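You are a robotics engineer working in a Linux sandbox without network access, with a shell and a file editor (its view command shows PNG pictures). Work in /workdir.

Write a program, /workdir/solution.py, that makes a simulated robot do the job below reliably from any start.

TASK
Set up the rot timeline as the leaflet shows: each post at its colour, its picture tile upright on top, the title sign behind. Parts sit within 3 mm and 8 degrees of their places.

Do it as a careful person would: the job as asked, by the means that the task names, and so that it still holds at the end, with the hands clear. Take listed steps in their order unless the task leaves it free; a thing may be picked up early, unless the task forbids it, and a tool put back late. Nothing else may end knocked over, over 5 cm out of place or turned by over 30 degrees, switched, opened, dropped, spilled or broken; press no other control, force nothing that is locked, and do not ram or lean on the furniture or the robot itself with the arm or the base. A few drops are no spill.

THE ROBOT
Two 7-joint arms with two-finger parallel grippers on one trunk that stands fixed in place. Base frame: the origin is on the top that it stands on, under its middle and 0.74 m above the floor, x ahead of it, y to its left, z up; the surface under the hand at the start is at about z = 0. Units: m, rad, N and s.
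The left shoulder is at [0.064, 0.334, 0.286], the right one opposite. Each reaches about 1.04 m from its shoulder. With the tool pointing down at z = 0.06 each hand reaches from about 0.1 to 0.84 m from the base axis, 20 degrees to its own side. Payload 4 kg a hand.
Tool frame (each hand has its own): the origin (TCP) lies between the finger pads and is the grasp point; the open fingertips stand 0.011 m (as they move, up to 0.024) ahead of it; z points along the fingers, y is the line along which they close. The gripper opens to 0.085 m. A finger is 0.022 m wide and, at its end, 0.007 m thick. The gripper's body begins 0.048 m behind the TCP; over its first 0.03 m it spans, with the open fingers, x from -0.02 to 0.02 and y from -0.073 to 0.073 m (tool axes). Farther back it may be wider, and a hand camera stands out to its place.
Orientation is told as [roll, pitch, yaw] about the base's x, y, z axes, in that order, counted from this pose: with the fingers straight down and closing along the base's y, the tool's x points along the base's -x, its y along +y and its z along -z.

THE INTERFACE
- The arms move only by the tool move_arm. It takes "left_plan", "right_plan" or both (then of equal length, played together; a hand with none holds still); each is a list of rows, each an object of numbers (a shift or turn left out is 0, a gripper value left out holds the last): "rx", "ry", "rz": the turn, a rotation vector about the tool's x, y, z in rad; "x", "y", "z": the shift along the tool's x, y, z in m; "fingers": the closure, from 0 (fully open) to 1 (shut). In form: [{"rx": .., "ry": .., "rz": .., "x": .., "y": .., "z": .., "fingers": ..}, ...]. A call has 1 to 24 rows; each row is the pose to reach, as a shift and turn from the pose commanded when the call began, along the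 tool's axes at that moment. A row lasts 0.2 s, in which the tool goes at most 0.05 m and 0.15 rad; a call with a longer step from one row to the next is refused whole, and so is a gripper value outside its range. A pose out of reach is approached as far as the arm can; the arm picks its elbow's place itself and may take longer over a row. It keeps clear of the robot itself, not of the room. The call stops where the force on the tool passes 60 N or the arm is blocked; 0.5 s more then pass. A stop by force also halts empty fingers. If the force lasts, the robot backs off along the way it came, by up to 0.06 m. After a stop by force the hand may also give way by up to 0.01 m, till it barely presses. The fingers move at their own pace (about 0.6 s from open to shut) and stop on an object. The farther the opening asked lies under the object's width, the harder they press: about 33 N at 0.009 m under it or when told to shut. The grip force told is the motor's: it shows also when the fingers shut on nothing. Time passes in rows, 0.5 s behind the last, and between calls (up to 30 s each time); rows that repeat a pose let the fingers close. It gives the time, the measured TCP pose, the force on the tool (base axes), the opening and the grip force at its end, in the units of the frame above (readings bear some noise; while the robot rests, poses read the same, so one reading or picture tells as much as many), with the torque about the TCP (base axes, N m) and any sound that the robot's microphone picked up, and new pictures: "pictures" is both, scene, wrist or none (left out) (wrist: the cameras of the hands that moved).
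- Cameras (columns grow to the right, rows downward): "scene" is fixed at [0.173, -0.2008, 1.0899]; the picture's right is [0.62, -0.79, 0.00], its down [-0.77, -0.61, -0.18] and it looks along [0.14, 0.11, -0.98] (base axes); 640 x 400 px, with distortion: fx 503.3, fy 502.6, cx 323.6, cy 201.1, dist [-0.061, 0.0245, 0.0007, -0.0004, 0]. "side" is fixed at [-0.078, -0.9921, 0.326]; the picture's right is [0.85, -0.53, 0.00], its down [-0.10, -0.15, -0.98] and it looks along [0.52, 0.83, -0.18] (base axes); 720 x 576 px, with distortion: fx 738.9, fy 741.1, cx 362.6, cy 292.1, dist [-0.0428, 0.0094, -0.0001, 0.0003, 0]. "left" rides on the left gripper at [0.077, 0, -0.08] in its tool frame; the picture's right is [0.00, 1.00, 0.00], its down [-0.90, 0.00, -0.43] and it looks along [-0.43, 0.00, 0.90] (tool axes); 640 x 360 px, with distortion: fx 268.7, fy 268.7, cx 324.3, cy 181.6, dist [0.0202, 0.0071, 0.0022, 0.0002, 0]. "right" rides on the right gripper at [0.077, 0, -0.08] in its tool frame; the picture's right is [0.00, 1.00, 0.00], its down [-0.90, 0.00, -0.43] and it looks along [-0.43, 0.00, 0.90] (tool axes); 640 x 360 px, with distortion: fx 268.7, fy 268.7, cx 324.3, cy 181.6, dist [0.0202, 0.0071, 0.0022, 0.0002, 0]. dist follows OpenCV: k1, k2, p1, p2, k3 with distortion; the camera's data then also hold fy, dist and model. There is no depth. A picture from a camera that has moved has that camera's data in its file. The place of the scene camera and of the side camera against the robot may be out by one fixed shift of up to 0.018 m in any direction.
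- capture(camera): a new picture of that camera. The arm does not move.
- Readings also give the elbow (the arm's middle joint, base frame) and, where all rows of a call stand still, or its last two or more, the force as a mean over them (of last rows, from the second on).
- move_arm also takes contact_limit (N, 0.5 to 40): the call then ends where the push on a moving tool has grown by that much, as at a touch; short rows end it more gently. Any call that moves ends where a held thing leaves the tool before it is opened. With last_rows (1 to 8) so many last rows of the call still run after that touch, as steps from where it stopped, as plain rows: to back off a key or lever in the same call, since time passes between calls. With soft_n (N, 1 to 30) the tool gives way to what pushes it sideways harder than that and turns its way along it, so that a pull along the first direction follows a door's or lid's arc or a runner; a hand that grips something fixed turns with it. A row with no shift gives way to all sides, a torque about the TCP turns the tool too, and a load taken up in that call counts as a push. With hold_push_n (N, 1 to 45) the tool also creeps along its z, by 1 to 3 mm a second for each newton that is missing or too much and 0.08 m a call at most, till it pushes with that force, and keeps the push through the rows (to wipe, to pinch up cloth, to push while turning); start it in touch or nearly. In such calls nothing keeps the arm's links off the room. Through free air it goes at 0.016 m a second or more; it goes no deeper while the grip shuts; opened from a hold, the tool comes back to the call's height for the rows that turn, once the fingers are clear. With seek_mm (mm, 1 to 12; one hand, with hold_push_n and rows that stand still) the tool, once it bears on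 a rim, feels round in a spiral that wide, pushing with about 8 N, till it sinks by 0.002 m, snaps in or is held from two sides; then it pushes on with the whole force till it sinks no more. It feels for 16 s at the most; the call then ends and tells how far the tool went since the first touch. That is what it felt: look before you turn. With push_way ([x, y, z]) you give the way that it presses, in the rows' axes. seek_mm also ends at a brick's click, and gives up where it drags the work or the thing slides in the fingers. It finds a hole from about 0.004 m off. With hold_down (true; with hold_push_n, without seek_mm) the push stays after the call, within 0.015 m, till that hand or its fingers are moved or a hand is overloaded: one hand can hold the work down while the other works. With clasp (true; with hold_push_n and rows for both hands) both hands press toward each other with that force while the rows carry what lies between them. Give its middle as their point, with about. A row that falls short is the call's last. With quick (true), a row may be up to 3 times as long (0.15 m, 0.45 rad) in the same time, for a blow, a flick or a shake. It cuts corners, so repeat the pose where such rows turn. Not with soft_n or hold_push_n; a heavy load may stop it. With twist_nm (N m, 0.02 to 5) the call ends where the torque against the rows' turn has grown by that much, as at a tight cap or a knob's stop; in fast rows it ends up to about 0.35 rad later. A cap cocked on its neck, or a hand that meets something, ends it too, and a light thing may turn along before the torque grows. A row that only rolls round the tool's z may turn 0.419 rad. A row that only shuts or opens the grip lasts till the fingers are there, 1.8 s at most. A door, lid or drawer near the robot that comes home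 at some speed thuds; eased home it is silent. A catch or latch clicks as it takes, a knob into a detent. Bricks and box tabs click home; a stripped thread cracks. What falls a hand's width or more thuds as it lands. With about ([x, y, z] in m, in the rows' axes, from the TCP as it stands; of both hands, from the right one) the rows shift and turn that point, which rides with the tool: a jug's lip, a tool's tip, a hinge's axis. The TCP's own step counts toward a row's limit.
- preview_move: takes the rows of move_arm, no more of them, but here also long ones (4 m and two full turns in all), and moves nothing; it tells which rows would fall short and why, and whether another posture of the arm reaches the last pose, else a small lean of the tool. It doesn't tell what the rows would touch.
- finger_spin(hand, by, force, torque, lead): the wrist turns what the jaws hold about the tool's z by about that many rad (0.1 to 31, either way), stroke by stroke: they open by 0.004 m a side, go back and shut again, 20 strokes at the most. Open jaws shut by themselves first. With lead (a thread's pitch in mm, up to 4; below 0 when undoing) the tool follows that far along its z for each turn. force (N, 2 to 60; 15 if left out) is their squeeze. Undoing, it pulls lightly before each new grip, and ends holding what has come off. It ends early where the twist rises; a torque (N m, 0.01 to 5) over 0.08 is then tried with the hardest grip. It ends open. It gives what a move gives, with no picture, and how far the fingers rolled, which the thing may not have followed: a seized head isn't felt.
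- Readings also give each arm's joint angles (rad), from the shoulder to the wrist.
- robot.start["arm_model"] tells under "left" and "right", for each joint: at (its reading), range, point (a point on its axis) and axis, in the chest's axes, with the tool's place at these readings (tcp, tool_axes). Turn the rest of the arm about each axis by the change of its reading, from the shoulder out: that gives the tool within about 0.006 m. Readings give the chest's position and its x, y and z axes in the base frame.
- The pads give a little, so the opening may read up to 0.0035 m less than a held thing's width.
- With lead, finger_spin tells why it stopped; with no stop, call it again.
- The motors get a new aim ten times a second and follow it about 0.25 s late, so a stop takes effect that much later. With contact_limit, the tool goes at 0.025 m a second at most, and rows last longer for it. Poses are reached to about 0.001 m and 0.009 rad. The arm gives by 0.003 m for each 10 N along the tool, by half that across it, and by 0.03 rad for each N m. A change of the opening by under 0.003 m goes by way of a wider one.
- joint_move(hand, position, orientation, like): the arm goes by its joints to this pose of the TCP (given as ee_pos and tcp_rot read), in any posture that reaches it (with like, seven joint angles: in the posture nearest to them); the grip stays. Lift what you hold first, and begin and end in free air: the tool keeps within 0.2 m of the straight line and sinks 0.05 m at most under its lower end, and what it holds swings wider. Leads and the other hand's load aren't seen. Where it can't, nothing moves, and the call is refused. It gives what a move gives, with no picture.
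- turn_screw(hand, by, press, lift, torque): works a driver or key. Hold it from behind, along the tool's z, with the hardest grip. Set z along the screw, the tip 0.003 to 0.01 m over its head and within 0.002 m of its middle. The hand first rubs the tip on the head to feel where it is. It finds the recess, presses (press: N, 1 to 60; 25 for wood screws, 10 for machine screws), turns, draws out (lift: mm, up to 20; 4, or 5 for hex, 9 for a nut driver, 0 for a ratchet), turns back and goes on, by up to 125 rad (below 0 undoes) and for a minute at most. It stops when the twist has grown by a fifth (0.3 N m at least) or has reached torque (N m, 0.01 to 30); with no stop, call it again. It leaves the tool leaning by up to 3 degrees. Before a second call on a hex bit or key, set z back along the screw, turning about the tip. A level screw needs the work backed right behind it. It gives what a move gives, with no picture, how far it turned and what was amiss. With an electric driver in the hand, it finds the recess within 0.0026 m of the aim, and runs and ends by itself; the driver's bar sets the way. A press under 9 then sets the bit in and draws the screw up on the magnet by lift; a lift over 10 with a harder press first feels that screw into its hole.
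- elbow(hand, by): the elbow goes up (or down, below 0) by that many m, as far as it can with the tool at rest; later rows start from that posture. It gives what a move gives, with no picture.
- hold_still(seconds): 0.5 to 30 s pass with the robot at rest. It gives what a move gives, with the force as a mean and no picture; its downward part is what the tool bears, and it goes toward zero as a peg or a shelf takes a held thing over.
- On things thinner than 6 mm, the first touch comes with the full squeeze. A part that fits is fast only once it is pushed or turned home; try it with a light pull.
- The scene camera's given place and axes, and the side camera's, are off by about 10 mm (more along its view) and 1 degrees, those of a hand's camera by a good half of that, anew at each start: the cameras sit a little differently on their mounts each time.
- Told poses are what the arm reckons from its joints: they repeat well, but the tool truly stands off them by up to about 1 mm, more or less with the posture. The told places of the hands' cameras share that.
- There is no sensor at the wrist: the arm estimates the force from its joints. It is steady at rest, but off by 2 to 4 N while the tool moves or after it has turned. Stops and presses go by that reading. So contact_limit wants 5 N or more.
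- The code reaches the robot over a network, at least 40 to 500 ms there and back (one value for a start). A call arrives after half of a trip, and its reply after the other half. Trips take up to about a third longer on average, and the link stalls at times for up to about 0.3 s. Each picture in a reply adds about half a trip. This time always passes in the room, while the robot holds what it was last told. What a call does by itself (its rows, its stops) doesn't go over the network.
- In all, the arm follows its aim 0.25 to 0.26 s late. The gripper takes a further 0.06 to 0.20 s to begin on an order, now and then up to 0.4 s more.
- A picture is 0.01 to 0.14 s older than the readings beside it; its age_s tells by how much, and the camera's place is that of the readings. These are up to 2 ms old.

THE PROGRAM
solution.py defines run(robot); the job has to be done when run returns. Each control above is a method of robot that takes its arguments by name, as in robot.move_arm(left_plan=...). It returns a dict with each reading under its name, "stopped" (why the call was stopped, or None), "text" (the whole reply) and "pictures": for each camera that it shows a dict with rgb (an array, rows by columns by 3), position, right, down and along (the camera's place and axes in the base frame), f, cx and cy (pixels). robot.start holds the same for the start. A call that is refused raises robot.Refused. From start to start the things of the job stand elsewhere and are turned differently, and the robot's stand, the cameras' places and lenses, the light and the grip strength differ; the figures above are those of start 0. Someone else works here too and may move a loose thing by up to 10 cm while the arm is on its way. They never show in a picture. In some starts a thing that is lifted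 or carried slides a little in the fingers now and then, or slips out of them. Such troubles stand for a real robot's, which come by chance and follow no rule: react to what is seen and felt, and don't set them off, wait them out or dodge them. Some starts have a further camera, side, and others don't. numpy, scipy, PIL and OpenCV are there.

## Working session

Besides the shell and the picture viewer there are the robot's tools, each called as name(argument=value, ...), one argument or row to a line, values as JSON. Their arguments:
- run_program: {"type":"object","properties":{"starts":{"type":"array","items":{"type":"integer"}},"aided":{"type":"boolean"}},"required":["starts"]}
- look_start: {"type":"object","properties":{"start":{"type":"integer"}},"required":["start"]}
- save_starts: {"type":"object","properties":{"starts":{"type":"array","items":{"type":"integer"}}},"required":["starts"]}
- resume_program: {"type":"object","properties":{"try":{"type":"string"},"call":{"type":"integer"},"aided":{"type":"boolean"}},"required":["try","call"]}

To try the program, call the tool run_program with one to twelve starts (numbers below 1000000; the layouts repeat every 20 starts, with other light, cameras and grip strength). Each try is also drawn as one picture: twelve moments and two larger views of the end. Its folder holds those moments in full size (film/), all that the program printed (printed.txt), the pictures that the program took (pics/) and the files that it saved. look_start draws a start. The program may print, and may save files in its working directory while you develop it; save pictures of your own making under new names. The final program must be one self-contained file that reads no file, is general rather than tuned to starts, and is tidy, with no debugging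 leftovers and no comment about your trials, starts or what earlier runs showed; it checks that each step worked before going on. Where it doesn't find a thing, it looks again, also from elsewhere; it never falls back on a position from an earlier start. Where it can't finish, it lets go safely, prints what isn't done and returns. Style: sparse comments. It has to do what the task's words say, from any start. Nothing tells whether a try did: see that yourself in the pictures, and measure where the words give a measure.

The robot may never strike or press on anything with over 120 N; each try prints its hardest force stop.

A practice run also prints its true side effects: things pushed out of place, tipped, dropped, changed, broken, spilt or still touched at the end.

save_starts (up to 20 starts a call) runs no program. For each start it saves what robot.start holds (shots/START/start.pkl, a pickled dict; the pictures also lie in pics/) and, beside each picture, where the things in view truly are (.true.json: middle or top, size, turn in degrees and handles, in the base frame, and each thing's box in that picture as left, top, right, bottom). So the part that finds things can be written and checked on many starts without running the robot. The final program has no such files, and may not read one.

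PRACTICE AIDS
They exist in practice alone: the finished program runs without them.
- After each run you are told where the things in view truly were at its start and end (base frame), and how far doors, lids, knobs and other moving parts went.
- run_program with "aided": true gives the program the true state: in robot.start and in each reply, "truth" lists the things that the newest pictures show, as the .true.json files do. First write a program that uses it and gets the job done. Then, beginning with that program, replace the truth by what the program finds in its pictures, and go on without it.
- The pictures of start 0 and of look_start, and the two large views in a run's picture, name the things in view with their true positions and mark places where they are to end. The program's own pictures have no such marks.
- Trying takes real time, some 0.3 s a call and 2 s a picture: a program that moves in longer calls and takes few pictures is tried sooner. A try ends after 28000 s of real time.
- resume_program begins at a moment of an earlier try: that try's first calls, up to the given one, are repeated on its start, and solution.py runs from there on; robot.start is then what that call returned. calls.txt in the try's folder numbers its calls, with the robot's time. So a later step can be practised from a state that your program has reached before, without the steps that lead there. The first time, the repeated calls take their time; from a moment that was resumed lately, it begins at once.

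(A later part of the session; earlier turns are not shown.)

View /workdir/pics/m_scene.png

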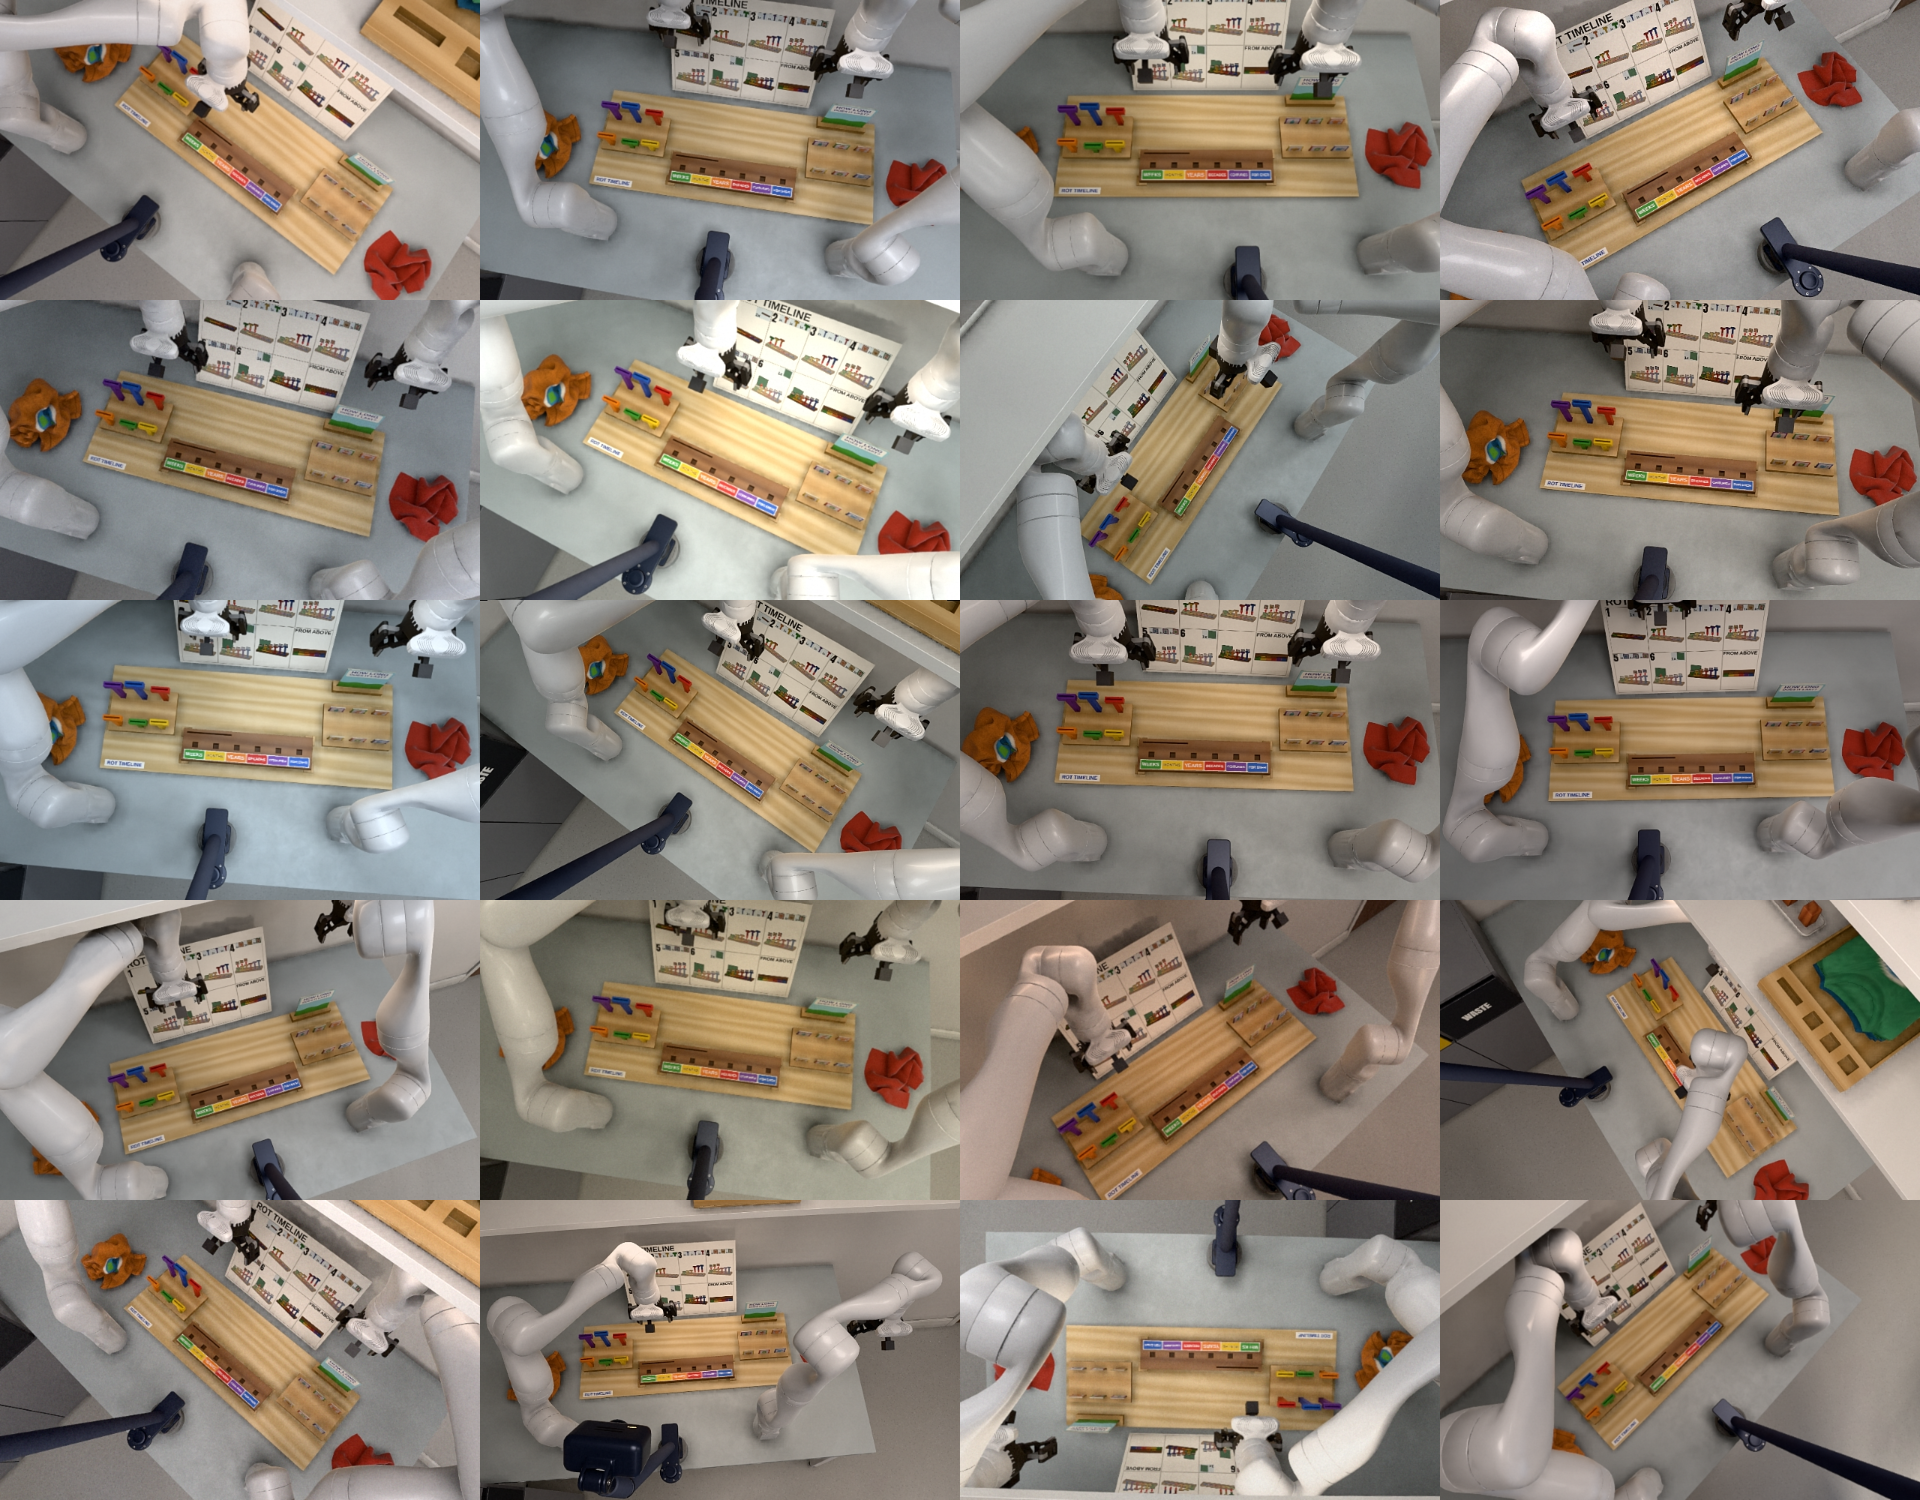

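```bash
cd /workdir; mkdir -p dev; cat > dev/base.py <<'E'
import numpy as np, cv2, pickle
from scipy.spatial.transform import Rotation as Rot
R0=np.diag([-1.,1,-1])
def rot(r=0,p=0,y=0): return Rot.from_euler('xyz',[r,p,y]).as_matrix()@R0
class Arm:
    def __init__(s,robot,side):
        s.robot,s.side=robot,side; s.read(robot.start)
    def read(s,r):
        s.r=r; s.p=np.array(r[s.side+'_ee_pos']); s.R=rot(*r[s.side+'_tcp_rot']); s.f=np.array(r[s.side+'_force']); s.w=r[s.side+'_opening']; s.q=r[s.side+'_joint angles']
    def go(s,p=None,R=None,fingers=None,step=0.04,**kw):
        p=s.p if p is None else np.array(p,float); R=s.R if R is None else R
        d=s.R.T@(p-s.p); w=Rot.from_matrix(s.R.T@R).as_rotvec()
        n=int(max(1,np.ceil(np.linalg.norm(d)/step),np.ceil(np.linalg.norm(w)/0.14)))
        if n>24:
            s.go((s.p+p)/2,s.R@Rot.from_rotvec(w/2).as_matrix(),fingers,step); return s.go(p,R,fingers,step,**kw)
        rows=[dict(zip(['x','y','z','rx','ry','rz'],map(float,np.r_[d,w]*(i+1)/n))) for i in range(n)]
        if fingers is not None:
            for r in rows: r['fingers']=fingers
        r=s.robot.move_arm(**{s.side+'_plan':rows},**kw); s.read(r)
        print(s.side,'to',p.round(4),'at',s.p,r[s.side+'_tcp_rot'],'f',s.f,'w',s.w,'q',s.q,'stop',r['stopped'],'t',r['time_s'])
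        return r
    def shot(s,name):
        r=s.robot.capture(camera=s.side); pic=r['pictures'][s.side]
        pickle.dump(r,open(name+'.pkl','wb')); return pic
E
cat dev/base.py > solution.py; cat >> solution.py <<'E'
def run(robot):
    T={t['name']:t for t in robot.start['truth']} if isinstance(robot.start['truth'],list) else robot.start['truth']
    print(T.keys())
    b=np.array(T['timeline board']['centre']); b[2]=0
    L,Rr=Arm(robot,'left'),Arm(robot,'right')
    Rr.go(b+[-0.02,-0.40,0.30])
    L.go(b+[0.0,0.0,0.28])
    r=L.go(b+[0.08,0.10,0.2],rot(0,-0.6,0)); print(r['text']); L.shot('leaf1')
    L.go(b+[0.08,-0.10,0.2],rot(0,-0.6,0)); L.shot('leaf2')
    L.go(b+[0.12,0.08,0.12],rot(0,-0.6,0)); L.shot('leaf3')
    L.go(b+[0.12,-0.08,0.12],rot(0,-0.6,0)); L.shot('leaf4')
    L.go(b+[-0.04,0,0.15],rot()); L.shot('base1')
    L.go(b+[-0.04,0.10,0.06],rot()); L.shot('base2')
    L.go(b+[-0.04,0.0,0.06],rot()); L.shot('base3')
    L.go(b+[-0.04,-0.10,0.06],rot()); L.shot('base4')
    L.go(b+[-0.04,0,0.2],rot())
    L.go(b+[0.03,0.295,0.2],rot()); L.shot('posts1')
    L.go(b+[-0.025,0.265,0.11],rot()); L.shot('posts2')
    L.go(b+[-0.025,0.235,0.09],rot()); L.shot('posts3')
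    L.go(b+[-0.025,0.235,0.2],rot())
    L.go(b+[0.055,0.295,0.16],rot()); L.shot('posts4')
    L.go(b+[0.0,0.295,0.2],rot(0,0,np.pi/2)); L.shot('posts5')
    L.go(b+[0.0,0.295,0.2],rot(0,0,0))
    L.go(b+[0.0,0.295,0.2],rot(0,0,-np.pi/2)); L.shot('posts6')
    L.go(fingers=0.8);L.shot('posts7')
    Rr.go(b+[0.02,-0.295,0.12],rot()); Rr.shot('tiles1')
    Rr.go(b+[-0.025,-0.295,0.08],rot()); Rr.shot('tiles2')
    Rr.go(b+[0.055,-0.295,0.08],rot()); Rr.shot('tiles3')
    Rr.go(b+[0.0,-0.295,0.2],rot())
    Rr.go(b+[0.0,-0.295,0.2],rot(0,0,np.pi/2)); Rr.shot('tiles4')
    Rr.go(b+[0.0,-0.295,0.2],rot(0,0,0))
    Rr.go(b+[0.0,-0.295,0.2],rot(0,0,-np.pi/2),fingers=0.8); Rr.shot('tiles5')
    robot.capture(camera='side')
E
```

```text
(no output)
```

run_program(
  starts=[0],
  aided=true,
)

```text
start 0: the program ran to its end; ended at 61 s after 48 calls; force stops 0; side effects: none; picture: runs/003_start0/film.png
truly, at the start (base frame, m): green post middle [0.335, 0.185, 0.035], turned -90.0 degrees; apple core tile middle [0.415, -0.405, 0.034], turned -90.0 degrees; yellow post middle [0.335, 0.125, 0.042], turned -90.0 degrees; carton tile middle [0.335, -0.345, 0.034], turned -90.0 degrees; orange post middle [0.335, 0.245, 0.049], turned -90.0 degrees; shirt tile middle [0.415, -0.465, 0.034], turned -90.0 degrees; red post middle [0.415, 0.125, 0.056], turned -90.0 degrees; tin can tile middle [0.335, -0.405, 0.034], turned -90.0 degrees; purple post middle [0.415, 0.245, 0.063], turned -90.0 degrees; bottle tile middle [0.415, -0.345, 0.034], turned -90.0 degrees; blue post middle [0.415, 0.185, 0.07], turned -90.0 degrees; cracked cup tile middle [0.335, -0.465, 0.034], turned -90.0 degrees; title sign middle [0.487, -0.405, 0.08], turned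 -90.0 degrees; timeline base middle [0.29, -0.11, 0.019], turned -90.0 degrees; timeline board middle [0.36, -0.11, 0.014], turned -90.0 degrees; timeline leaflet middle [0.637, -0.107, 0.133], turned -90.0 degrees
truly, at the end (base frame, m): green post middle [0.335, 0.185, 0.035], turned -90.0 degrees; apple core tile middle [0.415, -0.405, 0.034], turned -90.0 degrees; yellow post middle [0.335, 0.125, 0.042], turned -90.0 degrees; carton tile middle [0.335, -0.345, 0.034], turned -90.0 degrees; orange post middle [0.335, 0.245, 0.049], turned -90.0 degrees; shirt tile middle [0.415, -0.465, 0.034], turned -90.0 degrees; red post middle [0.415, 0.125, 0.056], turned -90.0 degrees; tin can tile middle [0.335, -0.405, 0.034], turned -90.0 degrees; purple post middle [0.415, 0.245, 0.063], turned -90.0 degrees; bottle tile middle [0.415, -0.345, 0.034], turned -90.0 degrees; blue post middle [0.415, 0.185, 0.07], turned -90.0 degrees; cracked cup tile middle [0.335, -0.465, 0.034], turned -90.0 degrees; title sign middle [0.487, -0.405, 0.08], turned -90.0 degrees; red napkin middle [0.334, -0.65, 0.012], its own corners [[0.366, -0.676, 0.001], [0.322, -0.724, 0.021], [0.282, -0.686, 0.012], [0.41, -0.569, 0.001]], 33% lying open; orange t-shirt middle [0.304, 0.457, 0.03], its own corners (two of the hem, then the upper outer ends) [[0.336, 0.468, 0.009], [0.31, 0.475, 0.001], [0.246, 0.543, 0.001], [0.331, 0.357, 0.002]], the middle of its top edge [0.26, 0.44, 0.002], 22% lying open; timeline board middle [0.36, -0.11, 0.014], turned -90.0 degrees
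077, 0.609, 2.494] stop None t 25.5
left to [0.335 0.125 0.09 ] at [0.3346 0.1244 0.089 ] [-0.004, 0.004, 0.0] f [-0.2  0.6  1.8] w 0.0851 q [0.578, 0.442, -0.073, 2.15, 0.049, 0.552, 2.456] stop None t 26.8
left to [0.335 0.125 0.2  ] at [0.3344 0.1256 0.2009] [-0.002, -0.005, 0.001] f [0.  0.7 0. ] w 0.0851 q [0.539, 0.215, -0.117, 1.993, 0.033, 0.93, 2.468] stop None t 28.7
left to [0.415 0.185 0.16 ] at [0.4158 0.1855 0.1595] [0.005, 0.005, 0.0] f [-1.2 -0.3  1. ] w 0.0851 q [0.36, 0.37, -0.033, 1.93, 0.021, 0.85, 2.737] stop None t 30.2
left to [0.36  0.185 0.2  ] at [0.3596 0.1845 0.2004] [-0.002, 0.001, 1.574] f [ 7.8 -0.1 -5.4] w 0.0851 q [0.632, 0.19, 0.218, 2.028, -0.052, 0.925, 1.182] stop None t 33.7
left to [0.36  0.185 0.2  ] at [0.3603 0.1848 0.2005] [-0.002, 0.0, -0.002] f [0.2 0.1 0.4] w 0.0851 q [0.445, 0.195, -0.002, 2.018, -0.002, 0.927, 2.698] stop None t 37.2
left to [0.36  0.185 0.2  ] at [0.3604 0.1859 0.1991] [0.0, -0.005, -1.573] f [-5.3 -1.4  6. ] w 0.0851 q [-0.44, 1.087, -1.88, 1.997, 1.005, 1.618, 3.065] stop None t 40.8
left to [0.3604 0.1859 0.1991] at [0.3599 0.1849 0.1993] [-0.002, -0.002, -1.572] f [-6.  -0.4  5.8] w 0.0167 q [-0.435, 1.084, -1.876, 1.993, 1.004, 1.62, 3.065] stop None t 42.7
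right to [ 0.38  -0.405  0.12 ] at [ 0.3803 -0.4056  0.1201] [-0.002, 0.0, 0.0] f [ 1.8 -0.2  1.2] w 0.0851 q [-0.435, 0.36, -0.251, 2.152, 0.148, 0.646, -3.063] stop None t 45.0
right to [ 0.335 -0.405  0.08 ] at [ 0.3344 -0.4045  0.0797] [0.0, -0.002, 0.002] f [2.7 0.7 0.4] w 0.0851 q [-0.314, 0.382, -0.054, 2.34, 0.047, 0.419, -2.922] stop None t 46.5
right to [ 0.415 -0.405  0.08 ] at [ 0.4156 -0.4054  0.0804] [0.0, 0.002, 0.0] f [0.2 1.  1.2] w 0.0851 q [-0.079, 0.49, 0.178, 2.101, -0.155, 0.564, -2.775] stop None t 48.2
right to [ 0.36  -0.405  0.2  ] at [ 0.359  -0.405   0.1996] [-0.002, -0.005, 0.0] f [ 0.6  1.1 -1.7] w 0.0851 q [-0.021, 0.138, 0.258, 2.1, -0.045, 0.904, -2.836] stop None t 50.1
right to [ 0.36  -0.405  0.2  ] at [ 0.3604 -0.4054  0.1995] [0.005, -0.002, 1.567] f [ 3.3  0.9 -0.4] w 0.0851 q [-0.173, 0.148, 0.089, 2.082, -0.017, 0.916, -1.302] stop None t 53.3
right to [ 0.36  -0.405  0.2  ] at [ 0.3601 -0.4049  0.2002] [0.0, -0.005, 0.003] f [ 0.5 -1.6  0.3] w 0.0851 q [0.0, 0.138, 0.283, 2.096, -0.051, 0.908, -2.827] stop None t 56.8
right to [ 0.36  -0.405  0.2  ] at [ 0.3601 -0.4047  0.2001] [0.002, 0.0, -1.574] f [0.9 1.4 1.6] w 0.0167 q [0.658, 1.204, 2.166, 2.112, -0.932, 1.838, -3.06] stop None t 60.5
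```

```bash
cd /workdir; ls runs/003_start0 runs/003_start0/pics | head -90; head -50 runs/003_start0/printed.txt; head -5 runs/003_start0/calls.txt
```

```text
runs/003_start0:
base1.pkl
base2.pkl
base3.pkl
base4.pkl
calls.txt
film
film.png
leaf1.pkl
leaf2.pkl
leaf3.pkl
leaf4.pkl
pics
posts1.pkl
posts2.pkl
posts3.pkl
posts4.pkl
posts5.pkl
posts6.pkl
posts7.pkl
printed.txt
solution.py
tiles1.pkl
tiles2.pkl
tiles3.pkl
tiles4.pkl
tiles5.pkl

runs/003_start0/pics:
000_left.json
000_left.png
000_right.json
000_right.png
000_scene.json
000_scene.png
000_side.json
000_side.png
004_left.json
004_left.png
007_left.json
007_left.png
009_left.json
009_left.png
012_left.json
012_left.png
014_left.json
014_left.png
016_left.json
016_left.png
019_left.json
019_left.png
021_left.json
021_left.png
025_left.json
025_left.png
027_left.json
027_left.png
029_left.json
029_left.png
033_left.json
033_left.png
035_left.json
035_left.png
039_left.json
039_left.png
042_left.json
042_left.png
044_right.json
044_right.png
046_right.json
046_right.png
049_right.json
049_right.png
053_right.json
053_right.png
057_right.json
057_right.png
058_side.json
058_side.png
dict_keys(['green post', 'apple core tile', 'yellow post', 'carton tile', 'orange post', 'shirt tile', 'red post', 'tin can tile', 'purple post', 'bottle tile', 'blue post', 'cracked cup tile', 'title sign', 'timeline base', 'timeline board', 'timeline leaflet'])
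right to [ 0.34 -0.51  0.3 ] at [ 0.3403 -0.5098  0.3002] [-0.002, 0.002, 0.0] f [ 0.5 -0.3  0.5] w 0.0851 q [-1.208, 0.127, -0.712, 1.782, 0.089, 1.265, -2.669] stop None t 1.7
left to [ 0.36 -0.11  0.28] at [ 0.3606 -0.1104  0.2798] [0.003, 0.0, 0.0] f [-0.5  0.4 -0.1] w 0.0851 q [0.932, 0.564, -0.072, 1.176, 0.042, 1.405, 2.142] stop None t 3.0
left to [ 0.44 -0.01  0.2 ] at [ 0.4393 -0.0096  0.2   ] [-0.002, -0.599, 0.0] f [-0.7 -0.7  0.2] w 0.0851 q [1.281, 0.419, 0.347, 1.927, 0.682, 0.576, 1.62] stop None t 4.8
time_s: 4.8
left_ee_pos: [0.4393, -0.0096, 0.2]
left_tcp_rot: [-0.002, -0.599, 0.0]
left_force: [-0.7, -0.7, 0.2]
left_moment: [0.01, 0.1, 0.25]
left_opening: 0.0851
left_grip_force: 0.0
left_joint angles: [1.281, 0.419, 0.347, 1.927, 0.682, 0.576, 1.62]
left_elbow: [0.115, 0.1659, 0.669]
right_ee_pos: [0.3401, -0.5105, 0.2998]
right_tcp_rot: [0.0, 0.0, 0.0]
right_force: [2.6, -0.3, 0.9]
right_moment: [-0.02, 0.52, -0.13]
right_opening: 0.0851
right_grip_force: 0.0
right_joint angles: [-1.211, 0.126, -0.709, 1.784, 0.086, 1.264, -2.662]
right_elbow: [0.071, -0.378, 0.7041]
left joints allow a turn about the tool's z of: [1.745, -4.538]
chest position: [-0.0002, -0.0, 0.2856]
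chest axes: [[1.0, 0.0, 0.0], [0.0, 1.0, 0.0], [0.0, 0.0, 1.0]]
left to [ 0.44 -0.21  0.2 ] at [ 0.4402 -0.2105  0.1997] [0.002, -0.6, 0.002] f [-0.4  0.9  1.7] w 0.0851 q [1.314, 0.773, 0.211, 1.237, 0.499, 0.96, 1.707] stop None t 7.0
left to [ 0.48 -0.03  0.12] at [ 0.4806 -0.0303  0.1202] [-0.005, -0.602, 0.001] f [-1.6 -1.5  1.3] w 0.0851 q [1.239, 0.646, 0.398, 1.883, 0.726, 0.372, 1.536] stop None t 9.3
left to [ 0.48 -0.19  0.12] at [ 0.4794 -0.1898  0.1187] [0.002, -0.6, 0.002] f [-1.2  0.4  0.4] w 0.0851 q [1.246, 0.869, 0.22, 1.337, 0.555, 0.756, 1.641] stop None t 11.2
left to [ 0.32 -0.11  0.15] at [ 0.3208 -0.1095  0.1513] [0.0, -0.003, -0.002] f [ 0.8 -0.3 -0.7] w 0.0851 q [0.929, 0.63, -0.173, 1.506, 0.122, 1.014, 2.011] stop None t 13.5
left to [ 0.32 -0.01  0.06] at [ 0.3196 -0.0089  0.0597] [0.0, 0.0, -0.002] f [-0.6 -1.8  1.6] w 0.0851 q [0.812, 0.635, -0.147, 1.901, 0.152, 0.616, 2.089] stop None t 15.4
left to [ 0.32 -0.11  0.06] at [ 0.3199 -0.1117  0.0599] [0.0, 0.005, -0.002] f [0.  0.  0.2] w 0.0851 q [0.953, 0.768, -0.133, 1.587, 0.122, 0.798, 2.009] stop None t 17.4
left to [ 0.32 -0.21  0.06] at [ 0.3207 -0.2096  0.0602] [0.007, 0.0, 0.0] f [-0.2  1.2  0.8] w 0.0851 q [1.066, 0.932, -0.11, 1.211, 0.108, 1.011, 1.951] stop None t 19.1
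left to [ 0.32 -0.11  0.2 ] at [ 0.3196 -0.1089  0.1997] [-0.012, -0.001, 0.002] f [ 0.1 -0.5  0.5] w 0.0851 q [0.925, 0.567, -0.173, 1.45, 0.098, 1.122, 2.028] stop None t 21.4
left to [0.39  0.185 0.2  ] at [0.3894 0.1859 0.2011] [-0.002, -0.004, 0.0] f [-0.4 -2.2  0.2] w 0.0851 q [0.351, 0.25, -0.072, 1.944, 0.023, 0.946, 2.709] stop None t 23.8
left to [0.335 0.155 0.11 ] at [0.3352 0.1548 0.1099] [0.009, 0.002, 0.0] f [-0.3  0.4  0.6] w 0.0851 q [0.489, 0.37, -0.103, 2.171, 0.077, 0.609, 2.494] stop None t 25.5
left to [0.335 0.125 0.09 ] at [0.3346 0.1244 0.089 ] [-0.004, 0.004, 0.0] f [-0.2  0.6  1.8] w 0.0851 q [0.578, 0.442, -0.073, 2.15, 0.049, 0.552, 2.456] stop None t 26.8
left to [0.335 0.125 0.2  ] at [0.3344 0.1256 0.2009] [-0.002, -0.005, 0.001] f [0.  0.7 0. ] w 0.0851 q [0.539, 0.215, -0.117, 1.993, 0.033, 0.93, 2.468] stop None t 28.7
left to [0.415 0.185 0.16 ] at [0.4158 0.1855 0.1595] [0.005, 0.005, 0.0] f [-1.2 -0.3  1. ] w 0.0851 q [0.36, 0.37, -0.033, 1.93, 0.021, 0.85, 2.737] stop None t 30.2
left to [0.36  0.185 0.2  ] at [0.3596 0.1845 0.2004] [-0.002, 0.001, 1.574] f [ 7.8 -0.1 -5.4] w 0.0851 q [0.632, 0.19, 0.218, 2.028, -0.052, 0.925, 1.182] stop None t 33.7
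left to [0.36  0.185 0.2  ] at [0.3603 0.1848 0.2005] [-0.002, 0.0, -0.002] f [0.2 0.1 0.4] w 0.0851 q [0.445, 0.195, -0.002, 2.018, -0.002, 0.927, 2.698] stop None t 37.2
left to [0.36  0.185 0.2  ] at [0.3604 0.1859 0.1991] [0.0, -0.005, -1.573] f [-5.3 -1.4  6. ] w 0.0851 q [-0.44, 1.087, -1.88, 1.997, 1.005, 1.618, 3.065] stop None t 40.8
left to [0.3604 0.1859 0.1991] at [0.3599 0.1849 0.1993] [-0.002, -0.002, -1.572] f [-6.  -0.4  5.8] w 0.0167 q [-0.435, 1.084, -1.876, 1.993, 1.004, 1.62, 3.065] stop None t 42.7
right to [ 0.38  -0.405  0.12 ] at [ 0.3803 -0.4056  0.1201] [-0.002, 0.0, 0.0] f [ 1.8 -0.2  1.2] w 0.0851 q [-0.435, 0.36, -0.251, 2.152, 0.148, 0.646, -3.063] stop None t 45.0
right to [ 0.335 -0.405  0.08 ] at [ 0.3344 -0.4045  0.0797] [0.0, -0.002, 0.002] f [2.7 0.7 0.4] w 0.0851 q [-0.314, 0.382, -0.054, 2.34, 0.047, 0.419, -2.922] stop None t 46.5
right to [ 0.415 -0.405  0.08 ] at [ 0.4156 -0.4054  0.0804] [0.0, 0.002, 0.0] f [0.2 1.  1.2] w 0.0851 q [-0.079, 0.49, 0.178, 2.101, -0.155, 0.564, -2.775] stop None t 48.2
right to [ 0.36  -0.405  0.2  ] at [ 0.359  -0.405   0.1996] [-0.002, -0.005, 0.0] f [ 0.6  1.1 -1.7] w 0.0851 q [-0.021, 0.138, 0.258, 2.1, -0.045, 0.904, -2.836] stop None t 50.1
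right to [ 0.36  -0.405  0.2  ] at [ 0.3604 -0.4054  0.1995] [0.005, -0.002, 1.567] f [ 3.3  0.9 -0.4] w 0.0851 q [-0.173, 0.148, 0.089, 2.082, -0.017, 0.916, -1.302] stop None t 53.3
right to [ 0.36  -0.405  0.2  ] at [ 0.3601 -0.4049  0.2002] [0.0, -0.005, 0.003] f [ 0.5 -1.6  0.3] w 0.0851 q [0.0, 0.138, 0.283, 2.096, -0.051, 0.908, -2.827] stop None t 56.8
right to [ 0.36  -0.405  0.2  ] at [ 0.3601 -0.4047  0.2001] [0.002, 0.0, -1.574] f [0.9 1.4 1.6] w 0.0167 q [0.658, 1.204, 2.166, 2.112, -0.932, 1.838, -3.06] stop None t 60.5
1 1.7 s move_arm
2 3.0 s move_arm
3 4.8 s move_arm
4 5.0 s capture
5 7.0 s move_arm
```

View /workdir/runs/003_start0/film.png

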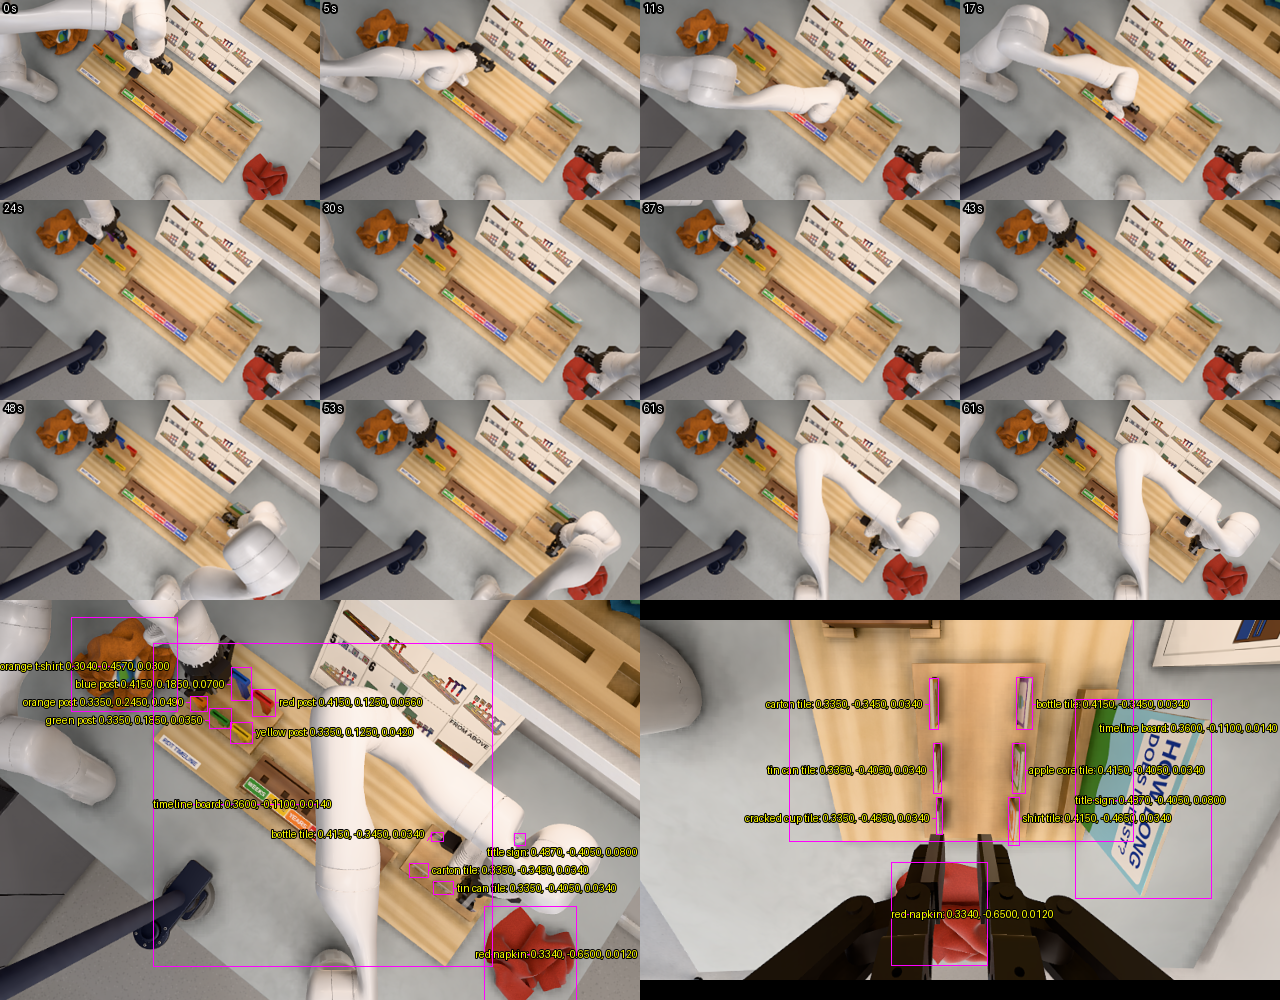

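```bash
cd /workdir; cat > dev/mont.py <<'E'
import sys,pickle,cv2,numpy as np
def load(f):
    if f.endswith('.pkl'):
        r=pickle.load(open(f,'rb')); p=list(r['pictures'].values())[0] if 'pictures' in r else r
        return np.ascontiguousarray(p['rgb'][:,:,::-1])
    return cv2.imread(f)
def mont(files,out,cols=2,scale=1.5,flip=False):
    ims=[load(f) if isinstance(f,str) else f for f in files]
    if flip: ims=[np.ascontiguousarray(i[::-1,::-1]) for i in ims]
    h,w=ims[0].shape[:2]
    ims=[cv2.resize(i,(int(w*scale),int(h*scale)),interpolation=cv2.INTER_CUBIC) for i in ims]
    while len(ims)%cols: ims.append(np.zeros_like(ims[0]))
    cv2.imwrite(out,np.vstack([np.hstack(ims[i:i+cols]) for i in range(0,len(ims),cols)]))
if __name__=='__main__':
    mont(sys.argv[5:],sys.argv[1],int(sys.argv[2]),float(sys.argv[3]),sys.argv[4]=='1')
E
R=runs/003_start0
python3 dev/mont.py pics/a.png 2 1.5 1 $R/leaf?.pkl
python3 dev/mont.py pics/b.png 2 1.5 1 $R/base?.pkl
python3 dev/mont.py pics/c.png 2 1.3 0 $R/posts[1-6].pkl
python3 dev/mont.py pics/d.png 2 1.3 1 $R/tiles?.pkl
```

```text
(no output)
```

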